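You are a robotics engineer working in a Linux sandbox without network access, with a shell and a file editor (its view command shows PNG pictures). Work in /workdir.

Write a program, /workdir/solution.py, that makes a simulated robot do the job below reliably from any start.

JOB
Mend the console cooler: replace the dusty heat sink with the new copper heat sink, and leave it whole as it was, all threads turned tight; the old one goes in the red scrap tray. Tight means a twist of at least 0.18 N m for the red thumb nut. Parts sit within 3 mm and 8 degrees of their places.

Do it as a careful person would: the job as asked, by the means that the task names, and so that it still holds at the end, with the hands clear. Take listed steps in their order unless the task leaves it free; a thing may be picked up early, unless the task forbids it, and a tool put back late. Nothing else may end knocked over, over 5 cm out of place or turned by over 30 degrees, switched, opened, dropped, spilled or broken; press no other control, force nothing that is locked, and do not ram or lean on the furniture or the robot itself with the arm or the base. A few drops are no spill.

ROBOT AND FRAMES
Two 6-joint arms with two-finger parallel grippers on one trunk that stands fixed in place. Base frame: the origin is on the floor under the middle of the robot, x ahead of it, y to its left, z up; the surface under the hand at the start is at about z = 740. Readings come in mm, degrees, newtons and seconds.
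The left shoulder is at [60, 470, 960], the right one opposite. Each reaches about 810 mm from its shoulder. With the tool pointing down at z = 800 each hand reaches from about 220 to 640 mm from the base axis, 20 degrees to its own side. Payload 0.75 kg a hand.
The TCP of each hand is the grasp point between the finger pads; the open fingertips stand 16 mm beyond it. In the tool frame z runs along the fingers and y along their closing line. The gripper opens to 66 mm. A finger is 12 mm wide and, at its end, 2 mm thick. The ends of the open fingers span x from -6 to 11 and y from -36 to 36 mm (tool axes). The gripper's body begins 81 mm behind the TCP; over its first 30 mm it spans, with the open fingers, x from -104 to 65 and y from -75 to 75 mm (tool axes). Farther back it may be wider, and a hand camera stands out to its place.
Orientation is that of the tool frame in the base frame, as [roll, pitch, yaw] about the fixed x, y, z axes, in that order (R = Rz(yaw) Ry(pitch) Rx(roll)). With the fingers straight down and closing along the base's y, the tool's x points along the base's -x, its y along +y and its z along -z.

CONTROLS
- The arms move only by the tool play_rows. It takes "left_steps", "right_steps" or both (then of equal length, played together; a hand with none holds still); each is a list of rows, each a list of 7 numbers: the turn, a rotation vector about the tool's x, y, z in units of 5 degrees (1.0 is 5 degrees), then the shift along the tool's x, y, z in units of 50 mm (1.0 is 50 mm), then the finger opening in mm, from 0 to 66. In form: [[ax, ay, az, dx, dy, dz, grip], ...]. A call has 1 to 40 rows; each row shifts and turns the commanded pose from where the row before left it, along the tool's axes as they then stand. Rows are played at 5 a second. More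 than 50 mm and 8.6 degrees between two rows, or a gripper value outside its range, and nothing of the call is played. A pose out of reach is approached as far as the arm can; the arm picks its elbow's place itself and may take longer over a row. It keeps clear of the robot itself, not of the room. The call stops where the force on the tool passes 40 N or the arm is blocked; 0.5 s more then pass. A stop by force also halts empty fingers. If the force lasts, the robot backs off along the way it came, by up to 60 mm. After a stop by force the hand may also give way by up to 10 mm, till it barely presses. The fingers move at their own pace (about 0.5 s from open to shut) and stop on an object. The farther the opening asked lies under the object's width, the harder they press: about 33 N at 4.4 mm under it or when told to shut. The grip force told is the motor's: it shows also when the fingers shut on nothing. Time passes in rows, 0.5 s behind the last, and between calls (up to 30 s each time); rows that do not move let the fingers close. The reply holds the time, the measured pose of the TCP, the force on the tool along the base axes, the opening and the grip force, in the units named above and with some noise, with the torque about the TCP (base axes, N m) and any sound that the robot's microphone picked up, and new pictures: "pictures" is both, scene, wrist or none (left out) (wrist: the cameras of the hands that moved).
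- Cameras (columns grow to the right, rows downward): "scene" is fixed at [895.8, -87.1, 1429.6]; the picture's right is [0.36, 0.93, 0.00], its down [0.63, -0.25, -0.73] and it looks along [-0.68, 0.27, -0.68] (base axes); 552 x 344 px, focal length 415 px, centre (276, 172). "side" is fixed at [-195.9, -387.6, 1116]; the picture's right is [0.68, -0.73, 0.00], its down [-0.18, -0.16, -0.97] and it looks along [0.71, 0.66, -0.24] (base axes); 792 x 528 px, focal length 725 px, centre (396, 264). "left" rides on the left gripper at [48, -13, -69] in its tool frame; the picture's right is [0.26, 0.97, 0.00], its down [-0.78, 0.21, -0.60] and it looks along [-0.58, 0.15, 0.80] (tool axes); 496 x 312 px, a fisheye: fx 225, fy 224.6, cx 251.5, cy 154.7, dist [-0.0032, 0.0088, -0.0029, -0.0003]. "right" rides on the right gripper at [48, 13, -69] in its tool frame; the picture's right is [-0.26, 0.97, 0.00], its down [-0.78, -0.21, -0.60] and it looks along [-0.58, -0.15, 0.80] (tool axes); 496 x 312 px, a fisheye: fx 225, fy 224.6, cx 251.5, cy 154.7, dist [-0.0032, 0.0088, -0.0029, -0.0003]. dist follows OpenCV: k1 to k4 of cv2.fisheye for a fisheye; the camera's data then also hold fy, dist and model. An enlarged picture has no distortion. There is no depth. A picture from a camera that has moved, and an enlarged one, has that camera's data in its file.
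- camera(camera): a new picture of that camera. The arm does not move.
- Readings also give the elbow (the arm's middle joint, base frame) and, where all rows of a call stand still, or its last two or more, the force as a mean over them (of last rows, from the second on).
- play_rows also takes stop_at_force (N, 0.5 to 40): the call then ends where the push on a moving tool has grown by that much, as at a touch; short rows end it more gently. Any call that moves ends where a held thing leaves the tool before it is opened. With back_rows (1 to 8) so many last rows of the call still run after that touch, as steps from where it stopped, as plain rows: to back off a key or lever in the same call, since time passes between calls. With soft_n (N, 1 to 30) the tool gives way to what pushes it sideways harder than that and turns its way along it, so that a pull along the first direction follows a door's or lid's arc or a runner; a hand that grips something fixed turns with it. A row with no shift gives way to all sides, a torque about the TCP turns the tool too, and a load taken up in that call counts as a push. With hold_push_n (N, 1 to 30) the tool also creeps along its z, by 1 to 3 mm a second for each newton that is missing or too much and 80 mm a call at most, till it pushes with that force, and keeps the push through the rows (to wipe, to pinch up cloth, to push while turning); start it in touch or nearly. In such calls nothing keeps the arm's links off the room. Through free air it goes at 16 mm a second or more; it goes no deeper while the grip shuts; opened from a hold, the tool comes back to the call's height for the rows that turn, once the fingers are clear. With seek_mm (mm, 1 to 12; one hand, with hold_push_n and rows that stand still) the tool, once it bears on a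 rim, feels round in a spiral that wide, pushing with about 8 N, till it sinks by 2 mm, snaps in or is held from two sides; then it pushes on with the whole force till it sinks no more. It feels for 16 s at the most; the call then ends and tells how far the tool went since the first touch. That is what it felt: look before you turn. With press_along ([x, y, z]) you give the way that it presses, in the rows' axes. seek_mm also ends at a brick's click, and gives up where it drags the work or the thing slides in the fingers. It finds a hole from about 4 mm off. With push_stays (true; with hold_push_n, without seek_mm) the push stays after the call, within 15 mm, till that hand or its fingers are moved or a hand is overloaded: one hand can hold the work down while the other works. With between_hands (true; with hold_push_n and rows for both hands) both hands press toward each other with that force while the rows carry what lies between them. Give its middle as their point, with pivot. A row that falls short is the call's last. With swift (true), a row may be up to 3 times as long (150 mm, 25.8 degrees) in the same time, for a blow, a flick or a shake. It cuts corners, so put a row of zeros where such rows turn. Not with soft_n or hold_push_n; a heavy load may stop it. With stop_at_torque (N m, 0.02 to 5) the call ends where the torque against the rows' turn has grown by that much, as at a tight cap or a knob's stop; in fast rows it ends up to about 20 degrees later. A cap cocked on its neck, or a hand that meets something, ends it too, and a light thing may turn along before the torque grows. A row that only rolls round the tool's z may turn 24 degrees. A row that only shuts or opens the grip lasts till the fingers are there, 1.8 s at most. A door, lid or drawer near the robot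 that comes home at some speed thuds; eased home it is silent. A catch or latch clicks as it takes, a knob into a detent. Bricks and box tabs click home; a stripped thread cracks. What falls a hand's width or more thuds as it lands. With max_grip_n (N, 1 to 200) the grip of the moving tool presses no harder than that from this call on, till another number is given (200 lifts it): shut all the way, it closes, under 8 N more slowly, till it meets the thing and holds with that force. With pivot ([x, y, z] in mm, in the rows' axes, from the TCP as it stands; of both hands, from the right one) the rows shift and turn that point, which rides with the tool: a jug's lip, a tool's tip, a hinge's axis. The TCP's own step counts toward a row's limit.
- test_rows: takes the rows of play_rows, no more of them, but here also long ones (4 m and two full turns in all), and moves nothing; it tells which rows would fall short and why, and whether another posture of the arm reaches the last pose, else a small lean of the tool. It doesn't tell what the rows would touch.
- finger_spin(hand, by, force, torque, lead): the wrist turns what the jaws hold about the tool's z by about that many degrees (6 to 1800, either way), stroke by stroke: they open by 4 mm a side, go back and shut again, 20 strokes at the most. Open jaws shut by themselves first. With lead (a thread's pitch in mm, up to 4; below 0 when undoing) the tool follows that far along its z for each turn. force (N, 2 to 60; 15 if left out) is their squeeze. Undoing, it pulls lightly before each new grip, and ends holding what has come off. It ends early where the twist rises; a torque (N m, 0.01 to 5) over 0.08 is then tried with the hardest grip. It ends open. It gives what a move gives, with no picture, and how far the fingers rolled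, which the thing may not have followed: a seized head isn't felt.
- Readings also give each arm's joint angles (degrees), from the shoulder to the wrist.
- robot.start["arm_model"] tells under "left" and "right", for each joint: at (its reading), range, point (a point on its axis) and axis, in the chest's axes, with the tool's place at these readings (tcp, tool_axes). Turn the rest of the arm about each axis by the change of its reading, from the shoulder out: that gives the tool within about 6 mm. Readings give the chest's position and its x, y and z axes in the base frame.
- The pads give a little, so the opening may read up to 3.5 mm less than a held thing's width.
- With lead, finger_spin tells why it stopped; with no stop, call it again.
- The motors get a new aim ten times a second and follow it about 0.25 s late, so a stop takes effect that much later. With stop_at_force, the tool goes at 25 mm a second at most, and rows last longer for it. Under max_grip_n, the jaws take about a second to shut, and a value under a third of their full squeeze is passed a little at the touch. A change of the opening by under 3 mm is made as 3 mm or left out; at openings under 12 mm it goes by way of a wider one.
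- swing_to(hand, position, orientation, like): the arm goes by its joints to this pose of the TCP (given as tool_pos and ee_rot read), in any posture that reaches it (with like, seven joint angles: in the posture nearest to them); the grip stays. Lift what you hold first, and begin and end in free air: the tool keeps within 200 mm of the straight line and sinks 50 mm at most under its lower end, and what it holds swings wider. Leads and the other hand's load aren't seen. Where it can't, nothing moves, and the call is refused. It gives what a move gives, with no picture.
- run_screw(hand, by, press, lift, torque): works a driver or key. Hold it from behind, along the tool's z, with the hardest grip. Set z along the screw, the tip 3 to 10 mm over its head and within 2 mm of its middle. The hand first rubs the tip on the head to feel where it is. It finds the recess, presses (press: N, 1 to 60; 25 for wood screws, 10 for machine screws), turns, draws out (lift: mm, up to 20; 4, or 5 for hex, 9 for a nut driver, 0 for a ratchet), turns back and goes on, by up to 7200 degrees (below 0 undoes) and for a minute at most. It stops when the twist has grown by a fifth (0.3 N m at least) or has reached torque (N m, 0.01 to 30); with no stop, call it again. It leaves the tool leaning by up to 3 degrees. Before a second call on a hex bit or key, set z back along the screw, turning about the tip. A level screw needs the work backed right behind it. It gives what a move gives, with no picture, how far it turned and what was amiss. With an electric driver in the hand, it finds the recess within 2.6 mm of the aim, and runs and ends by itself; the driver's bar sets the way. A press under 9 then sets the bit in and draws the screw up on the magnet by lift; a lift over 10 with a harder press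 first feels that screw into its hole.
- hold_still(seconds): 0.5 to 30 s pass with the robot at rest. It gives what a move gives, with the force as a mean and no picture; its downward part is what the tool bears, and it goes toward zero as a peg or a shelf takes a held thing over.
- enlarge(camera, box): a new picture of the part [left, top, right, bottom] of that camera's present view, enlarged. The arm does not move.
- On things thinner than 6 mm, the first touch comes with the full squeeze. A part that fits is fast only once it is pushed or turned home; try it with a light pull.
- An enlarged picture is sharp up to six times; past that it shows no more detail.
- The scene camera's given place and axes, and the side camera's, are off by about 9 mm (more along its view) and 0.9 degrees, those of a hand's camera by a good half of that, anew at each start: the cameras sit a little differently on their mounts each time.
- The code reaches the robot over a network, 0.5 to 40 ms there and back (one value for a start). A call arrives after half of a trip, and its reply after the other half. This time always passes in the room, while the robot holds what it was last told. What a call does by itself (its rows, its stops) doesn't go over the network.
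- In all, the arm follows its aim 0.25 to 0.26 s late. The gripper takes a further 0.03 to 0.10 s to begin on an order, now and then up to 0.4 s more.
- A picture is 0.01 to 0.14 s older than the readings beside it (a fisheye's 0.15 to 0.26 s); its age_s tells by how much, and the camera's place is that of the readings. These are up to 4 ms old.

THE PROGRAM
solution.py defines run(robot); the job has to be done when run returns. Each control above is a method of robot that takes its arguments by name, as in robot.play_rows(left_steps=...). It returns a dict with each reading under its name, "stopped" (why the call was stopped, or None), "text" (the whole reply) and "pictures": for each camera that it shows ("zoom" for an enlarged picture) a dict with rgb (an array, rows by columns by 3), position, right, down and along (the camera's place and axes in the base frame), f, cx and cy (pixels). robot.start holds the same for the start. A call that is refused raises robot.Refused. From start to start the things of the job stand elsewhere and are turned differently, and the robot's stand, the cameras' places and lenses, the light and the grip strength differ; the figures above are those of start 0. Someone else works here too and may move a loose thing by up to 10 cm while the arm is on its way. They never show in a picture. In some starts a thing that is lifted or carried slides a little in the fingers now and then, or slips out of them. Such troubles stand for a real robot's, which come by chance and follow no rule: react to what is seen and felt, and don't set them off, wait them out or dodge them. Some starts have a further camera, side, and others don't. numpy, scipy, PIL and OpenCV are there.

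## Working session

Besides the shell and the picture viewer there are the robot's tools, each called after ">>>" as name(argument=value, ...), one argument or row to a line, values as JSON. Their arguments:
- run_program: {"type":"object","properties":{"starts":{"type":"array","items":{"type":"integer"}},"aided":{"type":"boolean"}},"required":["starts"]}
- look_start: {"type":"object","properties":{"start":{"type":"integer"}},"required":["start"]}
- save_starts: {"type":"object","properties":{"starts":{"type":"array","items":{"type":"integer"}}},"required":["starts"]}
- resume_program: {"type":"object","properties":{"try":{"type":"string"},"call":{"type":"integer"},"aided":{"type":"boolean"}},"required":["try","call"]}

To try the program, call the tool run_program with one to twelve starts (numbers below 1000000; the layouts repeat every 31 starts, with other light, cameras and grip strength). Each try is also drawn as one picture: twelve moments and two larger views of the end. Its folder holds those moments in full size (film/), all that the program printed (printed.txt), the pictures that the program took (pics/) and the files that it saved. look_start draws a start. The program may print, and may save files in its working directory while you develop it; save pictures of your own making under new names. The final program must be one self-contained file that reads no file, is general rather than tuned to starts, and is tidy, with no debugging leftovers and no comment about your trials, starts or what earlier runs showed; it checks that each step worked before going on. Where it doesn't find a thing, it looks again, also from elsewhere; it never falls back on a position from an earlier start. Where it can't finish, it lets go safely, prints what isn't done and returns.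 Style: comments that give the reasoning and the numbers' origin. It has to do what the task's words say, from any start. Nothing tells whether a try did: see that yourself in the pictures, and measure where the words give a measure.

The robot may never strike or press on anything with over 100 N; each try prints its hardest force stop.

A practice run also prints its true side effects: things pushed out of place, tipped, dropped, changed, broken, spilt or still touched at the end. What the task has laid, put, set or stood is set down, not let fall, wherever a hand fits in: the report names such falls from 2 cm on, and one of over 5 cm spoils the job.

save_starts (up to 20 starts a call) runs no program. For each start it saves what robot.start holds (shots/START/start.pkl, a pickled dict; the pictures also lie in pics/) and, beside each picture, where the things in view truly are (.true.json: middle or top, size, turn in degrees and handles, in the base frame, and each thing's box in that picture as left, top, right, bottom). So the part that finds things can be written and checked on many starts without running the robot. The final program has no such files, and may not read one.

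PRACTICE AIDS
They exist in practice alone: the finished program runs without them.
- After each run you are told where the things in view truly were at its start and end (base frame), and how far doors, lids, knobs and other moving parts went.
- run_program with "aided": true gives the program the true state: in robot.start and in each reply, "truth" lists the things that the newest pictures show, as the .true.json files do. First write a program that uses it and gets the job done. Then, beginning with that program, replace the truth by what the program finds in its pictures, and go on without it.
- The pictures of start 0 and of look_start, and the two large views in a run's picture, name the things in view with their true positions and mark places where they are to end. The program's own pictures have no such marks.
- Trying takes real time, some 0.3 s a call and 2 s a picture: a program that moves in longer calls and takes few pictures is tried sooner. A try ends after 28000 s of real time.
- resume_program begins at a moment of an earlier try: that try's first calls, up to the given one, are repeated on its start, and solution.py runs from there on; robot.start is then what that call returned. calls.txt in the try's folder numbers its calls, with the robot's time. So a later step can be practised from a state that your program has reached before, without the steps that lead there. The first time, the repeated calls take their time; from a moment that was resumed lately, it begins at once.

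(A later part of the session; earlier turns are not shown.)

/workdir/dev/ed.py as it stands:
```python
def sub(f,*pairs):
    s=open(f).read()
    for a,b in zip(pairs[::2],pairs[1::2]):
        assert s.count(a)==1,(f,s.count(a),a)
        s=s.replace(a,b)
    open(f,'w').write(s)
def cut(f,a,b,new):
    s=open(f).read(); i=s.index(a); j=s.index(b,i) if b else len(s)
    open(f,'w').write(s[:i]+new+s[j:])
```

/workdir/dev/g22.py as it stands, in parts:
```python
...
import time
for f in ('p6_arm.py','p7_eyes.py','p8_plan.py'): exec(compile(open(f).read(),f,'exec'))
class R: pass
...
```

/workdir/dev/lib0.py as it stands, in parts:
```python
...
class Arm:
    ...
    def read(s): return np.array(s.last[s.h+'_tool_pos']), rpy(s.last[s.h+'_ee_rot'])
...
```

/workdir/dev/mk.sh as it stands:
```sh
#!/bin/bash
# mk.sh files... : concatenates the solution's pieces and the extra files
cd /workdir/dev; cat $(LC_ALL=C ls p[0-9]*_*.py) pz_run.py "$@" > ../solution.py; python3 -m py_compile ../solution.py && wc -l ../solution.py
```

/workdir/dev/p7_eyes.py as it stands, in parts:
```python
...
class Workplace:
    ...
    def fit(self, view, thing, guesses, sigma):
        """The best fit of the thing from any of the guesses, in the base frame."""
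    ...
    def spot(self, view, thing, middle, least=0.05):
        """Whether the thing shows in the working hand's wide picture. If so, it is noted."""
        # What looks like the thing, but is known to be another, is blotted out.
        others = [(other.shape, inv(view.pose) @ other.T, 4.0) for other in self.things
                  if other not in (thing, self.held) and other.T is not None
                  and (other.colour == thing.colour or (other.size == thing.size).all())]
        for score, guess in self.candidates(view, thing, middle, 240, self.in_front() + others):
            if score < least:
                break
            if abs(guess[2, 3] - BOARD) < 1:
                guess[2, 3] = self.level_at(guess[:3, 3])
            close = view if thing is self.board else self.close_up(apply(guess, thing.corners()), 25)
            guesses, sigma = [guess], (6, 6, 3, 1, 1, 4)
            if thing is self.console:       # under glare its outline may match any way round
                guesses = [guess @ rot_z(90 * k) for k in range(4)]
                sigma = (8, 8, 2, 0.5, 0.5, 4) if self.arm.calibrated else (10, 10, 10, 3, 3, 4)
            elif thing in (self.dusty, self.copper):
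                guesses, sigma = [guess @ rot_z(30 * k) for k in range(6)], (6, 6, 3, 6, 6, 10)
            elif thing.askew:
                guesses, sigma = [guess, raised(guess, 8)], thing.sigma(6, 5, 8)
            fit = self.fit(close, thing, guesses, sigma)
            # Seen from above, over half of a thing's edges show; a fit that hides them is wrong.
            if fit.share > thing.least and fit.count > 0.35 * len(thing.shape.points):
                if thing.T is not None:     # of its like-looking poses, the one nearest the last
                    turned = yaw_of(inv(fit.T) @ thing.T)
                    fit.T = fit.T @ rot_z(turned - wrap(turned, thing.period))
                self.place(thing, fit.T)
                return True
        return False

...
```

```bash
cd /workdir/dev && cat x_dbg.py e9.py && cat p0_head.py p1_pose.py p2_shape.py p3_models.py
```

```text
# ---- development only: logging round the real classes ----
import pickle, time, traceback
np.set_printoptions(precision=2, suppress=True, linewidth=170)
LOG=[]; TRUTH={}; PICS=[]; FITS=[]; NOW=[0]
class Spy:
    def __init__(s,robot): s.r=robot; s.start=robot.start; s.Refused=robot.Refused; s.n=0; s.keep(robot.start)
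    def keep(s,out):
        NOW[0]=out.get('time',NOW[0])
        if out.get('truth'): TRUTH['now']=out['truth']
    def __getattr__(s,n):
        f=getattr(s.r,n)
        def g(**k):
            w0=time.time(); out=f(**k); s.keep(out); s.n+=1
            LOG.append(dict(wall=time.time()-w0,call=n,args=k,out={a:b for a,b in out.items() if a!='pictures'}))
            if out.get('pictures'): PICS.append((len(LOG),list(out['pictures'].values())[0]))
            extra=[l for l in out.get('text','').split('\n') if l and not l.startswith(('left_','right_','chest','time','left joints allow','right joints allow')) and n not in('enlarge','camera')]
            extra=[e for e in extra if 'joints allow' not in e and not e.startswith(('stops so far','stopped in'))]
            if extra or out.get('stopped'): say('   TEXT',out.get('stopped'),extra)
            return out
        return g
TXT=[]
def say(*a): TXT.append(' '.join(map(str,('%4d %5.0f'%(len(LOG),NOW[0]),)+a)))
_fs=fit_shape
def fit_shape(view,shape,guess,frame,sigma,others=()):
    f=_fs(view,shape,guess,frame,sigma,others); f.dbg=(view,shape,f.T.copy(),others); RECENT.append(f); del RECENT[:-30]; return f
RECENT=[]
def note_fit(name,f,W):
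    view,shape,T,others=f.dbg
    px=view.project(seen_edges(view,shape,T,others)[0]) if f.count else np.zeros((0,2))
    k=[i for i,(n,p) in enumerate(PICS) if p['rgb'] is view.raw][-1]
    FITS.append(dict(pic=k,name=name,share=f.share,px=px.astype(np.float32),T=T,pose=getattr(view,'pose',None),mount=W.arm.mount,opening=W.arm.opening)); return k
_vi=View.__init__
def _init(s,p): _vi(s,p); s.raw=p['rgb']
View.__init__=_init
_fit=Workplace.fit
def fit_(W,view,thing,guesses,sigma):
    f=_fit(W,view,thing,guesses,sigma); f.dbg=(view,thing.shape,inv(view.pose)@f.T,RECENT[-1].dbg[3]); k=note_fit(thing.name,f,W)
    say('  fit p%d'%k,thing.name,'%.2f'%f.share,f.count,'moved',six(inv(guesses[0])@f.T).round(1)); return f
Workplace.fit=fit_
_cand=Workplace.candidates
def cand_(W,view,thing,*a):
    c=_cand(W,view,thing,*a); say('  cand p%d'%(len(PICS)-1),thing.name,[('%.2f'%s,int(T[0,3]),int(T[1,3])) for s,T in c]); return c
Workplace.candidates=cand_
_cal=Workplace.calibrate
def cal_(W):
    try: _cal(W)
    finally: say('calibrated',W.arm.side,W.arm.zeros,W.arm.mount[:3,3],'console',W.console.T[:3,3],'%.1f'%yaw_of(W.console.T))
Workplace.calibrate=cal_
_sh=Workplace.see_held
def sh_(W,view):
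    before=W.in_hand
    try: _sh(W,view)
    finally:
        f=max(RECENT[-3:] if W.held in (W.dusty,W.copper) else RECENT[-1:],key=lambda f:f.share); k=note_fit('held',f,W)
        say('  held p%d'%k,W.held.name,'%.2f'%f.share,f.count,'moved',six(inv(before)@W.in_hand).round(1))
Workplace.see_held=sh_
_low=Job.lower
def low_(W,T,hs):
    n=len(LOG); o=_low(W,T,hs); a=W.arm; rows=[]
    for l,h in zip(LOG[n:],hs):
        r=l['out']; R=shift(*r[a.side+'_tool_pos']); R[:3,:3]=Rotation.from_euler('xyz',r[a.side+'_ee_rot'],degrees=True).as_matrix()
        d=forward(a.side,joints(a.side,R)+a.zeros)[:3,3]-T[:3,3]; rows.append('%g:%.1f(%.1f,%.1f)%.0f'%(h,d[2],d[0],d[1],r[a.side+'_force'][2]))
    say('  lower',None if o is None else '%.1f'%o,' '.join(rows)); return o
Job.lower=low_
_plan=Planner.plan
def plan_(W,t,g):
    o=_plan(W,t,g); say('  plan',t.name,o[0].side,'lean %.0f'%(180-tilt_of(o[1])),o[2][:3,3].round(),'%.0f'%yaw_of(o[2]),o[3]); return o
Planner.plan=plan_
_sn=Job.see_nut
def sn_(W,n,*a):
    r=_sn(W,n,*a); say('  rise %.1f -> %.1f'%(r,W.rise_of(n))); return r
Job.see_nut=sn_
def dump(W):
    open('log.txt','w').write('\n'.join(TXT)+'\n')
    for n,p in PICS: p['rgb']=cv2.imencode('.jpg',np.asarray(p['rgb']),[1,97,cv2.IMWRITE_JPEG_SAMPLING_FACTOR,cv2.IMWRITE_JPEG_SAMPLING_FACTOR_444])[1]
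    pickle.dump(dict(log=LOG,pics=PICS,fits=FITS,bare=W.bare,things={t.name:t.T for t in W.things}),open('log.pkl','wb'))
_pl=Arm.play
def pl_(a,aims,**k):
    r=_pl(a,aims,**k)
    if 'max_grip_n' in k: say('  grip %.1f'%a.opening,a.reply[a.side+'_gripper_force'],a.reply[a.side+'_force'],a.tool[:3,3].round(1))
    elif a.grip==0 and len(aims)>8 and abs(a.read_q[5])>160 or 'stop_at_torque' in k: say('  rolled to %.0f'%a.read_q[5],a.opening,a.reply[a.side+'_wrist_torque'],a.reply[a.side+'_force'],a.tool[:3,3].round(1))
    return r
Arm.play=pl_
_go=Job.go
def go_(W,*p,**k):
    try: _go(W,*p,**k)
    finally:
        if k.get('free') is False: say('  lift miss',(W.arm.tool-p[-1])[:3,3].round(1),W.arm.reply[W.arm.side+'_force'],W.arm.opening)
Job.go=go_

_rec=Job.recover
def rec_(W,t):
    say('RECOVER',t,'|',truth_line()); return _rec(W,t)
Job.recover=rec_
def truth_line():
    t=TRUTH.get('now') or []; t=t['things'] if isinstance(t,dict) else t
    return '; '.join('%s %d %d %d y%d t%d'%(x['name'].split()[-1] if 'sink' not in x['name'] else x['name'][:6],*x['centre'],x['yaw'],x['tilt']) for x in t if 'centre' in x and 'leaflet' not in x['name'] and 'board' not in x['name'])
TW=[]
_tw=Arm.twist.fget
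def tw_(a):
    r=_tw(a); TW.append('%.0f:%.2f'%(a.read_q[5],r)); return r
Arm.twist=property(tw_)
_tu=Job.twist_up
def tu_(W,n,*a):
    try: return _tu(W,n,*a)
    finally: say('  twist',n.name,*TW); TW.clear()
Job.twist_up=tu_
RESUME=None
#RESUME#
def state(W): return dict(things=[(t.T,t.seated,t.spot) for t in W.things],arms=[(a.zeros,a.mount,a.lag,a.aim,a.grip,a.calibrated) for a in W.arms],arm=W.arms.index(W.arm),bare=W.bare,leaflet=W.leaflet)
def restore(W,s):
    for t,v in zip(W.things,s['things']): t.T,t.seated,t.spot=v
    for a,v in zip(W.arms,s['arms']): a.zeros,a.mount,a.lag,a.aim,a.grip,a.calibrated=v; a.reach=reach_of(a.zeros[2])
    W.arm=W.arms[s['arm']]; W.bare=s['bare']; W.leaflet=s['leaflet']; W.fixtures.append((leaflet_shape(),W.leaflet))
def run(robot):
    import zlib,base64
    robot=Spy(robot); t0=time.process_time(); first=None; n0=0
    if RESUME:
        first,n0,s,pics=pickle.loads(zlib.decompress(base64.b64decode(RESUME)))
        robot.start=dict(robot.start,pictures={k:dict(p,rgb=np.zeros(p['rgb'],np.uint8)) for k,p in pics.items()})
    S={'pics':{k:dict(p,rgb=np.asarray(p['rgb']).shape) for k,p in robot.start['pictures'].items()}}
    W=Job(robot)
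    if RESUME: restore(W,s)
    try:
        for name,*step in W.steps():
            if first and name!=first: continue
            first=None
            if W.arm: S[name]=(n0+len(LOG),pickle.loads(pickle.dumps(state(W))))
            say('STEP',name); W.persist(*step)
        W.clear_away(); print('done')
    except Exception: print(name); print(traceback.format_exc()[-300:]); say(traceback.format_exc())
    finally: dump(W); pickle.dump(S,open('states.pkl','wb')); print('cpu',time.process_time()-t0)
import itertools

import numpy as np
import cv2
from numpy.linalg import inv
from scipy import ndimage
from scipy.optimize import least_squares
from scipy.spatial import ConvexHull
from scipy.spatial.transform import Rotation


# ---------------------------------------------------------------------------
# Poses: 4 x 4 matrices, millimetres and degrees
# ---------------------------------------------------------------------------

def pose(xyz=(0, 0, 0), turn=(0, 0, 0)):
    """Pose from a position and a rotation vector."""
    T = np.eye(4)
    T[:3, :3] = Rotation.from_rotvec(np.array(turn, float), degrees=True).as_matrix()
    T[:3, 3] = xyz
    return T


def shift(x=0.0, y=0.0, z=0.0):
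    return pose((x, y, z))


def rot_x(angle):
    return pose(turn=(angle, 0, 0))


def rot_y(angle):
    return pose(turn=(0, angle, 0))


def rot_z(angle):
    return pose(turn=(0, 0, angle))


def apply(T, points):
    return np.asarray(points, float) @ T[:3, :3].T + T[:3, 3]


def turn_of(T):
    return Rotation.from_matrix(T[:3, :3]).as_rotvec(degrees=True)


def six(T):
    """Position and rotation vector in one row; pose(*np.split(row, 2)) undoes it."""
    return np.concatenate([T[:3, 3], turn_of(T)])


def yaw_of(T):
    return np.degrees(np.arctan2(T[1, 0] - T[0, 1], T[0, 0] + T[1, 1]))


def tilt_of(T):
    return np.degrees(np.arccos(np.clip(T[2, 2], -1, 1)))


def wrap(angle, period=360.0):
    return (angle + period / 2) % period - period / 2


def norm(v):
    return float(np.linalg.norm(v))


# ---------------------------------------------------------------------------
# Shapes: the edges that a camera can see, and the solids that hide them
# ---------------------------------------------------------------------------

class Shape:
    """A rigid thing: sample points on its edges, and its convex solids."""

    def __init__(self, spacing):
        self.spacing = spacing
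        self.points = np.zeros((0, 3))
        self.tangents = np.zeros((0, 3))
        self.solids = []        # (outward normals, offsets) of convex bodies
        self.corners = np.zeros((0, 3))
        self.posts = []         # upright cylinders: their outline depends on the view

    def _add(self, points, tangents):
        self.points = np.vstack([self.points, points])
        self.tangents = np.vstack([self.tangents, tangents])

    def line(self, a, b):
        a, b = np.array(a, float), np.array(b, float)
        count = max(1, round(norm(b - a) / self.spacing))
        along = (np.arange(count)[:, None] + 0.5) / count
        self._add(a + along * (b - a), np.tile((b - a) / norm(b - a), (count, 1)))

    def outline(self, corners, z):
        for a, b in zip(corners, np.roll(corners, -1, axis=0)):
            self.line((*a, z), (*b, z))

    def circle(self, x, y, z, radius):
        count = max(10, round(2 * np.pi * radius / self.spacing))
        a = (np.arange(count) + 0.5) * 2 * np.pi / count
        self._add(np.c_[x + radius * np.cos(a), y + radius * np.sin(a), np.full(count, z)],
                  np.c_[-np.sin(a), np.cos(a), np.zeros(count)])

    def prism(self, corners, low, high):
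        """All edges of an upright prism."""
        self.outline(corners, low)
        self.outline(corners, high)
        for corner in corners:
            self.line((*corner, low), (*corner, high))

    def solid(self, corners):
        planes = np.unique(np.round(ConvexHull(corners).equations, 5), axis=0)
        self.solids.append((planes[:, :3], planes[:, 3]))
        self.corners = np.vstack([self.corners, corners])

    def block(self, corners, low, high):
        self.solid([(*c, z) for c in corners for z in (low, high)])

    def box(self, corners, low, high):
        self.prism(corners, low, high)
        self.block(corners, low, high)

    def walls(self, outer, inner, high):
        for k in range(len(outer)):
            self.block([outer[k - 1], outer[k], inner[k], inner[k - 1]], 0, high)

    def post(self, x, y, radius, low, high):
        self.block(ngon(x, y, radius), low, high)
        self.posts.append((x, y, radius, low, high))

    def edges_from(self, eye):
        """Edge points and tangents, with the posts' outlines as seen from eye."""
        sides = Shape(self.spacing)
        for x, y, radius, low, high in self.posts:
            dx, dy = eye[0] - x, eye[1] - y
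            if np.hypot(dx, dy) > 2 * radius:
                for sign in (1, -1):
                    a = np.arctan2(dy, dx) + sign * np.arccos(radius / np.hypot(dx, dy))
                    foot = (x + radius * np.cos(a), y + radius * np.sin(a))
                    sides.line((*foot, low), (*foot, high))
        return np.vstack([self.points, sides.points]), np.vstack([self.tangents, sides.tangents])

    def hides(self, eye, points, grow):
        """Which of the points (own frame) lie behind the solids, these grown by grow."""
        hidden = np.zeros(len(points), bool)
        for normals, offsets in self.solids:
            at_point = points @ normals.T + offsets - grow
            at_eye = normals @ eye + offsets - grow
            with np.errstate(divide='ignore', invalid='ignore'):
                crossing = at_point / (at_point - at_eye)
            enter = np.where(at_point > 0, np.where(at_eye < 0, crossing, 2), 0).max(1)
            leave = np.where((at_point <= 0) & (at_eye > 0), crossing, 1).min(1)
            hidden |= enter < leave
        return hidden

    def distance(self, points):
        """About how far the nearest of the points (own frame) lies outside the solids."""
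        return min((points @ normals.T + offsets).max(1).min() for normals, offsets in self.solids)


def rect(x, y, size_x, size_y):
    return np.array([(x + i * size_x / 2, y + j * size_y / 2)
                     for i, j in ((-1, -1), (1, -1), (1, 1), (-1, 1))])


def square(size):
    return rect(0, 0, size, size)


def ngon(x, y, radius, count=12):
    a = np.arange(count) * 2 * np.pi / count
    return np.c_[x + radius * np.cos(a), y + radius * np.sin(a)]


# ---------------------------------------------------------------------------
# The things of the job
#
# Sizes were measured in the hand cameras' pictures. Each thing's origin lies under its
# middle, at the level of its foot. The console's lies under the cooler, with x along the
# line of the two studs and y towards the four ports.
# ---------------------------------------------------------------------------

TABLE = 740.0               # height of the table's top; the job board lies on it
BOARD = TABLE + 12.0
STUD_X, STUD_TOP = 48.0, 98.0
THREAD = 5.9                # how far a nut rises till it is free; it then rests on the stud's tip
FIN_PITCH = 4.79


def console_shape():
    s = Shape(3.0)
    s.outline(rect(0, -5, 200, 150), 15)            # circuit board
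    s.block(rect(0, -5, 216, 166), 0, 14.8)
    s.outline(rect(0, -5, 216, 166.2), 21.4)        # the shell's rim
    s.outline(rect(0, -5, 207.6, 157.8), 21.4)
    s.walls(rect(0, -5, 216, 166), rect(0, -5, 208, 158), 21.2)
    for x in (-30, -10, 10, 30):                    # memory chips
        s.outline(rect(x, -57, 14.3, 10.3), 15.8)
    for x in (-74.85, -47.9, 47.9, 74.85):          # ports
        s.outline(rect(x, 61, 17.6, 16.2), 24.5)
        s.block(rect(x, 61, 17.6, 16.2), 15, 24.5)
    for x, ys in ((-85.9, (25, -30, -45)), (85.9, (30, 15, -45))):      # capacitors
        for y in ys:
            s.circle(x, y, 24.5, 3.65)
            s.block(ngon(x, y, 3.65), 15, 24.5)
    s.outline(square(61.1), 24.1)                   # the socket's frame and the processor in it
    s.walls(square(61.1), square(56), 24)
    s.outline(square(39.4), 16.7)
    s.outline(square(29.6), 18.1)
    for x in (-STUD_X, STUD_X):
        s.post(x, 0, 2.95, 20, STUD_TOP - 1.5)
        s.circle(x, 0, STUD_TOP, 2.0)
    return s


def sink_shape():
    s = Shape(1.5)
    s.block(square(54), 0, 32)
    s.outline(square(54), 0)
    for corner in square(54):
        s.line((*corner, 0), (*corner, 32))
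    for k in range(12):
        s.outline(rect((k - 5.5) * FIN_PITCH, 0, 1.36, 54), 32)
    return s


def collar_shape():
    s = Shape(1.5)
    s.box(square(54), 0, 12)
    s.circle(0, 0, 12, 22.2)
    for side in (1, -1):
        s.box(rect(side * 42.25, 0, 30.5, 19.7), 2.1, 12)
        s.circle(side * STUD_X, 0, 12, 3.7)
        s.post(side * 20.1, side * 20.1, 1.95, 12, 17.5)        # pins that hold the fan
    return s


def fan_shape():
    s = Shape(1.5)
    s.prism(square(50), 0, 15)
    s.block(square(50), 0, 14.2)
    for x, y in square(40.2):
        s.circle(x, y, 15, 2.5)
    s.circle(0, 0, 15, 23.8)
    s.circle(0, 0, 14.5, 8.55)                      # the sticker on the hub
    return s


def bar_shape():
    """Its rounded long edges show 15.5 or 16 mm apart, as the light falls. So the ends and the
    holes get more points: they, not the width, are to tell the distance."""
    s = Shape(4.0)
    s.box(rect(0, 0, 117, 15.7), 0, 9)
    s.spacing = 0.5
    for side in (1, -1):
        s.line((side * 58.5, -7, 9), (side * 58.5, 7, 9))
        s.circle(side * STUD_X, 0, 9, 3.8)
    return s


def nut_shape():
    """Its ridges stand only 0.3 mm off the mean circle, so it is taken as round."""
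    s = Shape(0.7)
    for z, radius in ((15, 12.8), (4.5, 13.6), (15, 3.55)):
        s.circle(0, 0, z, radius)
    s.block(ngon(0, 0, 12.7, 24), 5, 15)
    return s


def tray_shape():
    s = Shape(3.0)
    for k in range(4):                              # the corners are round, so they are left out
        for half, z in ((49.7, 26.5), (49.0, 0)):
            s.line(*apply(rot_z(90 * k), [(half, -40, z), (half, 40, z)]))
    s.block(square(97), 0, 4)
    s.walls(square(97), square(94), 26.3)
    return s


def board_shape():
    s = Shape(8.0)
    s.outline(rect(0, 0, 620, 240), 12)
    s.block(rect(0, 0, 620, 240), 0, 11.8)
    return s


def fingers_shape(opening):
    """The two fingers in the tool's frame, with the outline that the hand's camera sees."""
    s = Shape(1.0)
    for side in (1, -1):
        def at(x, outward, z):
            return x, side * (opening / 2 + outward), z

        s.line(at(-2.1, 0, 16), at(-19.8, 4.9, -34))
        s.line(at(-2.1, 0, 16), at(7.8, 0, 16))
        s.line(at(7.8, 2.0, 16), at(13.8, 15.0, -14))
        s.solid([at(-2.1, 0, 16), at(7.8, 0, 16), at(7.8, 2.0, 16), at(-2.1, 2.0, 16),
                 at(-19.8, 4.9, -34), at(17.8, 4.9, -34), at(17.8, 23.7, -34), at(-10, 23.7, -34)])
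    return s


def hand_shape(opening, lens):
    """All of the hand that could touch something: fingers, body (as given) and camera."""
    s = fingers_shape(opening)
    s.block(rect(-19.5, 0, 169, 150), -200, -81)
    s.block(rect(lens[0], lens[1], 44, 44), -81, lens[2] + 6)
    return s


def stand_shape():
    """The robot's own stand: a slab that may overhang the table, and the arms' feet on it."""
    s = Shape(10.0)
    s.box(rect(0, 0, 384, 1200), 770, 833)
    for y in (-470, 470):
        s.box(ngon(60, y, 80), 833, 905)
    return s


def leaflet_shape():
    """The leaflet on its prop, leaning back from the middle of its foot."""
    s = Shape(10.0)
    s.solid([(x, y, z) for x in (-215, 215) for y, z in ((0, 0), (195, 0), (175, 265))])
    for x in (-215, 215):
        s.line((x, 0, 0), (x, 175, 265))
    return s


class Thing:
    """Something on the table, and what is known of its place.

    size:   of its bounding box; the fingers close along its y.
    colour: of its top, as log(red / green), log(blue / green) and log(brightness).
    period: the turn about z after which it looks the same.
    tips:   the fingertips' height over its foot. They stay clear of the part beneath, though the
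            hand be 3 mm low; on a heat sink the camera then clears the studs.
    seat:   its place in the console.
    marks:  the points of it that have to meet their mates: holes, or corners.
    entry:  how far over the seat these first meet.
    alike:  moves after which most of its edges still match, so that a fit may lock on there.
    """

    def __init__(self, name, shape, size, colour, period, tips=0.0, seat=None, marks=(), entry=0.0,
                 alike=()):
        self.name, self.shape, self.size, self.colour = name, shape, np.array(size, float), colour
        self.period, self.tips, self.seat, self.entry, self.alike = period, tips, seat, entry, alike
        self.least = 0.43 if period == 1 else 0.5   # share of its edges that a fit has to find
        self.marks = np.array([(*mark, 0.0) for mark in marks])
        self.T = None           # its pose, once it is found
        self.seated = False     # it sits in the console and moves with it
        self.spot = None        # the place kept free to lay it down
        self.askew = False      # it may lie at any height, and not flat

    def sigma(self, spread, height, tilt):
        """The uncertainty of its pose, for a fit. A narrow side hardly shows its tilt, and would
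        take any that suits the shading; so it is allowed less of it."""
        tilts = tilt * np.minimum(self.size[1::-1] / 54, 1) ** 2
        return spread, spread, height, *tilts, np.degrees(2 * spread / norm(self.size[:2]))

    def corners(self):
        return np.array([(*c, z) for c in rect(0, 0, *self.size[:2]) for z in (0, self.size[2])])


def make_things():
    red, holes = (1.1, -0.15, 3.9), [(-STUD_X, 0), (STUD_X, 0)]
    fins = [shift(k * FIN_PITCH) for k in (-1, 1)] + [shift(0, y) for y in (-14, -7, 7, 14)]
    sinks = [Thing(name, sink_shape(), (54, 54, 32), colour, 180, 22, shift(z=19), square(54), 5, fins)
             for name, colour in (('dusty heat sink', (0.2, -0.18, 3.7)),
                                  ('copper heat sink', (0.48, -0.33, 4.2)))]
    nuts = [Thing(name, nut_shape(), (27, 27, 15), red, 1, 4, shift(x, 0, 87), [(0, 0)], 11)
            for name, x in (('first thumb nut', -STUD_X), ('second thumb nut', STUD_X))]
    return [
        Thing('job board', board_shape(), (620, 240, 12), (0.09, -0.03, 4.9), 180),
        Thing('console', console_shape(), (216, 176, 18.2), (-0.45, 0.28, 4.2), 360,
              alike=[shift(0, -10) @ rot_z(180)]),
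        Thing('scrap tray', tray_shape(), (100, 100, 26.5), red, 90),
        *sinks,
        Thing('air collar', collar_shape(), (115, 54, 12), (-0.38, 0.42, 4.4), 180,
              5, shift(z=51), holes, 45),
        Thing('fan', fan_shape(), (50, 50, 15), (0.04, -0.07, 3.2), 90,
              6, shift(z=63), [(20, 20), (-20, -20)], 8),
        Thing('clamp bar', bar_shape(), (117, 16, 9), (0.04, -0.04, 4.8), 180,
              3.5, shift(z=78), holes, 20, [shift(-7), shift(7)]),
        *nuts]
```

```bash
cd /workdir/dev && cat p4_fit.py p4b_find.py p5_kin.py
```

```text
# ---------------------------------------------------------------------------
# Pictures, and fitting a shape's edges to them
# ---------------------------------------------------------------------------

class View:
    """One picture with its lens. Camera axes: x right, y down, z along the view."""

    def __init__(self, picture):
        self.rgb = np.asarray(picture['rgb'])[..., :3]
        self.f, self.centre = picture['f'], np.array([picture['cx'], picture['cy']]) - 0.5
        self.dist = picture.get('dist')
        self.told = np.eye(4)
        self.told[:3, :3] = Rotation.from_matrix(
            np.c_[picture['right'], picture['down'], picture['along']]).as_matrix()
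        self.told[:3, 3] = picture['position']
        self.smooth = cv2.GaussianBlur(self.rgb.astype(np.float32), (0, 0), 0.6)

    def project(self, points):
        if self.dist is None:
            return self.centre + self.f * points[..., :2] / np.maximum(points[..., 2:], 1e-3)
        side = np.maximum(np.hypot(points[..., 0], points[..., 1]), 1e-9)
        angle = np.arctan2(side, points[..., 2])
        radius = angle * (1 + sum(k * angle ** (2 * i + 2) for i, k in enumerate(self.dist)))
        return self.centre + self.f * points[..., :2] * (radius / side)[..., None]

    def rays(self, pixels):
        flat = (np.asarray(pixels, float) - self.centre) / self.f
        if self.dist is None:
            return np.concatenate([flat, np.ones_like(flat[..., :1])], -1)
        radius = np.maximum(np.linalg.norm(flat, axis=-1, keepdims=True), 1e-9)
        angle = radius / (1 + sum(k * radius ** (2 * i + 2) for i, k in enumerate(self.dist)))
        return np.concatenate([flat / radius * np.sin(angle), np.cos(angle)], -1)

    def shows(self, points, margin=4):
        pixels = self.project(points)
        size = np.array(self.rgb.shape[1::-1])
        return (points[..., 2] > 5) & ((pixels > margin) & (pixels < size - 1 - margin)).all(-1)


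def sample(image, pixels):
    pixels = pixels.astype(np.float32)
    return cv2.remap(image, pixels[..., 0], pixels[..., 1], cv2.INTER_LINEAR,
                     borderMode=cv2.BORDER_REPLICATE)


def seen_edges(view, shape, T, others):
    """The shape's edge points and tangents that the view shows, in camera axes."""
    eye = inv(T)[:3, 3]
    points, tangents = shape.edges_from(eye)
    keep = view.shows(apply(T, points)) & ~shape.hides(eye, points, -0.15)
    points = apply(T, points)
    for other, place, grow in others:
        back = inv(place)
        keep &= ~other.hides(back[:3, 3], apply(back, points), grow)
    return points[keep], tangents[keep] @ T[:3, :3].T, keep


class Crossings:
    """The picture's edges along the normals of a shape's projected edge points."""

    STEP = 0.5      # pixels between samples of a normal

    def __init__(self, view, points, tangents, frame, reach):
        pixels = view.project(points)
        along = view.project(points + 0.05 * tangents) - pixels
        along /= np.maximum(np.linalg.norm(along, axis=1, keepdims=True), 1e-9)
        normal = along[:, ::-1] * (1, -1)
        # Pixels that each point moves along its normal per mm or degree of the frame.
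        moves = [np.tile(axis, (len(points), 1)) for axis in frame[:3, :3].T]
        moves += [np.cross(np.radians(axis), points - frame[:3, 3]) for axis in frame[:3, :3].T]
        self.slope = np.stack([((view.project(points + 0.02 * m) - pixels) * normal).sum(1) / 0.02
                               for m in moves], 1)
        self.offsets = np.arange(-reach, reach + 0.1, self.STEP)
        lines = pixels[:, None] + self.offsets[None, :, None] * normal[:, None]
        profile = sum(sample(view.smooth, lines + t * along[:, None]) for t in range(-2, 3)) / 5
        change = np.linalg.norm(ndimage.gaussian_filter1d(profile, 1.3, axis=1, order=1), axis=2)
        change /= self.STEP
        left, mid, right = change[:, :-2], change[:, 1:-1], change[:, 2:]
        peak = (mid > left) & (mid >= right)
        fine = 0.5 * (left - right) / np.minimum(left - 2 * mid + right, -1e-9)
        self.where = self.offsets[1:-1] + self.STEP * np.clip(fine, -0.5, 0.5)
        # Contrast is taken relative to the brightness, so that dark parts count as well. Grain
        # gives about 0.01 a pixel, a clear edge 0.1 and more.
        contrast = mid / (profile[:, 1:-1].mean(2) + 40)
        self.strength = np.where(peak, contrast ** 2 / (contrast ** 2 + 0.04 ** 2), 0)

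    def scores(self, steps, width):
        """How well the edges agree after each of the steps, blurred by width pixels."""
        table = self.strength.copy()
        for k in range(1, int(2.5 * width / self.STEP) + 1):
            faded = self.strength * np.exp(-0.5 * (k * self.STEP / width) ** 2)
            table[:, k:] = np.maximum(table[:, k:], faded[:, :-k])
            table[:, :-k] = np.maximum(table[:, :-k], faded[:, k:])
        table[:, 0] = table[:, -1] = 0
        column = np.rint((steps @ self.slope.T - self.offsets[1]) / self.STEP).astype(int)
        return table[np.arange(len(table)), np.clip(column, 0, table.shape[1] - 1)].sum(1)

    def nearest(self, step, width):
        """For each point its best edge near where the step takes it, and that edge's weight."""
        miss = self.where - (self.slope @ step)[:, None]
        weight = self.strength * np.exp(-0.5 * (miss / width) ** 2)
        rows, best = np.arange(len(miss)), weight.argmax(1)
        return self.where[rows, best], weight[rows, best]


class Fit:
    """A fitted pose, and the share of its seen edge points that were found."""

    def __init__(self, T, share=0.0, count=0):
        self.T, self.share, self.count = T, share, count


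def fit_shape(view, shape, guess, frame, sigma, others=()):
    """Pose of the shape in camera axes.

    The guess is taken to be off by sigma: three shifts along, and three turns about, the
    axes of frame. Others lists (shape, pose, grow) of what may stand in front. A random
    search on ever sharper edges finds the right neighbourhood, weighted least squares
    does the rest.
    """
    sigma = np.asarray(sigma, float)
    random = np.random.default_rng(0)
    total = np.zeros(6)

    def placed(step):
        return frame @ pose(step[:3], step[3:]) @ inv(frame) @ guess

    def look(reach):
        points, tangents, _ = seen_edges(view, shape, placed(total), others)
        if len(points) < 12:
            return None
        return Crossings(view, points, tangents, frame @ shift(*total[:3]), reach)

    def settle(edges, step, widths):
        for width in widths:
            where, weight = edges.nearest(step, width)
            # Neighbouring points err together, so each counts as if off by 1.5 pixels.
            weighted = edges.slope.T * weight / 1.5 ** 2
            hessian = weighted @ edges.slope + np.diag(sigma ** -2)
            step = np.linalg.solve(hessian, weighted @ where - total / sigma ** 2)
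        return step, weight

    edges = look(2)
    if edges is None:
        return Fit(guess)
    blur = float(np.median(np.linalg.norm(edges.slope * sigma, axis=1)))
    for share in (1.0, 0.4):
        edges = look(np.clip(3.5 * blur * share, 6, 70))
        if edges is None:
            return Fit(guess)
        scatter, steps = sigma * share, np.zeros((1, 6))
        width = max(0.35 * blur * share, 1.0)
        while True:
            steps = np.vstack([steps, steps[random.integers(len(steps), size=1500)]
                               + scatter * random.normal(size=(1500, 6))])
            score = edges.scores(steps, width) - (((total + steps) / sigma) ** 2).sum(1)
            steps = steps[np.argsort(-score)[:40]]
            if width <= 1.0:
                break
            width, scatter = max(0.65 * width, 1.0), 0.55 * scatter
        steps = np.array([settle(edges, s, (2.5, 1.8, 1.3, 1.0))[0] for s in steps[::4]])
        total = total + steps[np.argmax(
            edges.scores(steps, 0.9) - (((total + steps) / sigma) ** 2).sum(1))]
    for _ in range(2):
        edges = look(5)
        if edges is None:
            return Fit(guess)
        step, weight = settle(edges, np.zeros(6), (1.2, 1.0, 0.9, 0.9))
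        total = total + step
    return Fit(placed(total), float(weight.mean()), len(weight))


# ---------------------------------------------------------------------------
# Looking for a thing anywhere: the picture is laid flat and matched with the thing's top
# ---------------------------------------------------------------------------

class TopView:
    """A picture laid out on the plane z = 0 of a frame: rows along y, columns along x."""

    def __init__(self, view, frame, xs, ys, others=()):
        self.frame, self.xs, self.ys, self.mm = frame, xs, ys, xs[1] - xs[0]
        x, y = np.meshgrid(xs, ys)
        points = apply(inv(view.pose) @ frame, np.stack([x, y, 0 * x], -1))
        pixels = view.project(points)
        # The picture is smoothed to the grid's fineness, so that fine patterns don't alias.
        fine = view.f * self.mm / max(abs((inv(frame) @ view.pose)[2, 3]), 50)
        self.rgb = sample(cv2.GaussianBlur(view.smooth, (0, 0), max(0.3 * fine, 0.3)), pixels)
        self.seen = view.shows(points)
        for shape, place, grow in others:
            self.seen[self.seen] = ~shape.hides(inv(place)[:3, 3],
                                                apply(inv(place), points[self.seen]), grow)
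        dy, dx = [ndimage.gaussian_filter(self.rgb, (1, 1, 0), order=order) /
                  (self.rgb.mean(2, keepdims=True) + 40) for order in ((1, 0, 0), (0, 1, 0))]
        # An edge's direction is kept as a doubled angle, since its sense does not matter.
        field = ((dx + 1j * dy) ** 2).sum(2)
        self.edges = field / (np.abs(field) + 0.04 ** 2) * self.seen
        logs = np.log(cv2.GaussianBlur(self.rgb, (0, 0), 1.5) + 10)
        self.colour = np.stack([logs[..., 0] - logs[..., 1], logs[..., 2] - logs[..., 1],
                                logs.mean(2)], -1)

    def likeness(self, colour, spread=(0.17, 0.17, 0.8)):
        """From 0 to 1. Light and colour cast move a colour by about the spread."""
        return np.exp(-0.5 * (((self.colour - colour) / spread) ** 2).sum(2)) * self.seen

    def matches(self, thing, radius):
        """The three likeliest poses of the thing, with their scores, if its top lies in this plane
        and its middle within radius of the frame's."""
        top = np.abs(thing.shape.points[:, 2] - thing.size[2]) < 3.5
        points, tangents = thing.shape.points[top], thing.shape.tangents[top]
        inside = np.mgrid[-0.45:0.45:12j, -0.45:0.45:12j, 1:1:1j].reshape(3, -1).T * thing.size
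        half = int(norm(thing.size[:2]) / 2 / self.mm) + 3
        edges = ndimage.gaussian_filter(self.edges, 0.8).astype(np.complex64)
        maps = (edges.real.copy(), edges.imag.copy(), self.likeness(thing.colour).astype(np.float32))

        def gathered(image, where, weights):
            kernel = np.zeros((2 * half + 1,) * 2, np.float32)
            cells = np.rint(where[:, :2] / self.mm).astype(int) + half
            np.add.at(kernel, (cells[:, 1], cells[:, 0]), weights / len(where))
            return cv2.filter2D(image, -1, kernel, borderType=cv2.BORDER_CONSTANT)

        # Each step turns the thing's far end by about two cells.
        yaws = np.arange(0, min(thing.period, 180), min(np.degrees(2.0 / half), 6))
        best, best_yaw = np.zeros(self.seen.shape), np.zeros(self.seen.shape)
        for yaw in yaws:
            turned, along = apply(rot_z(yaw), points), apply(rot_z(yaw), tangents)
            across = -(along[:, 0] + 1j * along[:, 1]) ** 2
            agree = gathered(maps[0], turned, across.real) + gathered(maps[1], turned, across.imag)
            score = (agree + 0.2) * (gathered(maps[2], apply(rot_z(yaw), inside), 1.0) + 0.03)
            best_yaw[score > best] = yaw
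            best = np.maximum(best, score)
        best *= np.hypot(*np.meshgrid(self.xs, self.ys)) < radius
        poses = []
        for _ in range(3):
            row, column = np.unravel_index(best.argmax(), best.shape)
            poses.append((best[row, column], self.frame @ pose(
                (self.xs[column], self.ys[row], -thing.size[2]), (0, 0, best_yaw[row, column]))))
            cv2.circle(best, (int(column), int(row)), int(0.7 * min(thing.size[:2]) / self.mm) + 3, 0, -1)
        return poses


# ---------------------------------------------------------------------------
# The arms' geometry (lengths and ranges as robot.start["arm_model"] gives them)
# ---------------------------------------------------------------------------

SHOULDER = {'left': np.array([60.0, 470.0, 960.0]), 'right': np.array([60.0, -470.0, 960.0])}
UPPER_ARM, ELBOW_OFFSET, FOREARM, HAND = 300.0, 59.55, 300.0, 199.7


def forward(side, q):
    """Tool pose for azimuth, shoulder, elbow, forearm roll, wrist pitch and tool roll."""
    T = shift(*SHOULDER[side]) @ rot_z(q[0]) @ rot_y(q[1]) @ shift(ELBOW_OFFSET, 0, UPPER_ARM)
    T = T @ rot_y(q[2] - 90) @ shift(FOREARM) @ rot_x(q[3]) @ rot_y(q[4]) @ rot_x(q[5])
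    return T @ shift(HAND) @ rot_y(90)


def wrist_of(side, T):
    return T[..., :3, 3] - HAND * T[..., :3, 2] - SHOULDER[side]


def joints(side, T):
    """The joint angles, elbow up, that give the tool pose T."""
    wrist = wrist_of(side, T)
    upper, span = np.hypot(ELBOW_OFFSET, UPPER_ARM), norm(wrist)

    def angle(a, b, opposite):
        return np.degrees(np.arccos(np.clip((a * a + b * b - opposite ** 2) / (2 * a * b), -1, 1)))

    crank = np.degrees(np.arctan2(ELBOW_OFFSET, UPPER_ARM))
    azimuth = np.degrees(np.arctan2(wrist[1], wrist[0]))
    shoulder = np.degrees(np.arccos(wrist[2] / span)) - angle(span, upper, FOREARM) - crank
    elbow = 180 - angle(upper, FOREARM, span) + crank
    rest = inv(rot_z(azimuth) @ rot_y(shoulder + elbow - 90)) @ T @ rot_y(-90)
    return np.array([azimuth, shoulder, elbow,
                     *Rotation.from_matrix(rest[:3, :3]).as_euler('XYX', degrees=True)])


def jacobian(side, q):
    """Shift (mm) and turn (degrees) of the TCP, in base axes, per degree of each joint."""
    here, columns = forward(side, q), []
    for step in 0.01 * np.eye(6):
        there = forward(side, q + step)
        columns.append(np.r_[there[:3, 3] - here[:3, 3], turn_of(there @ inv(here))] / 0.01)
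    return np.array(columns).T


def between(A, B, share):
    """The pose that share of the way from A to B."""
    T = A @ pose(turn=share * turn_of(inv(A) @ B))
    T[:3, 3] = A[:3, 3] + share * (B[:3, 3] - A[:3, 3])
    return T
```

```bash
cd /workdir/dev && python3 - <<'E'
exec(open('ed.py').read())
sub('p7_eyes.py','''            # Seen from above, over half of a thing's edges show; a fit that hides them is wrong.
            if fit.share > thing.least and fit.count > 0.35 * len(thing.shape.points):''','''            # Seen from above, over half of a thing's edges show; a fit that hides them is wrong.
            # Only the board is so large that most of it may lie behind the stand and the fingers.
            shown = fit.count / len(thing.shape.points)
            if fit.share > thing.least and shown > (0.15 if thing is self.board else 0.35):''')
E
./mk.sh x_dbg.py e9.py
```

```text
1987 ../solution.py
```

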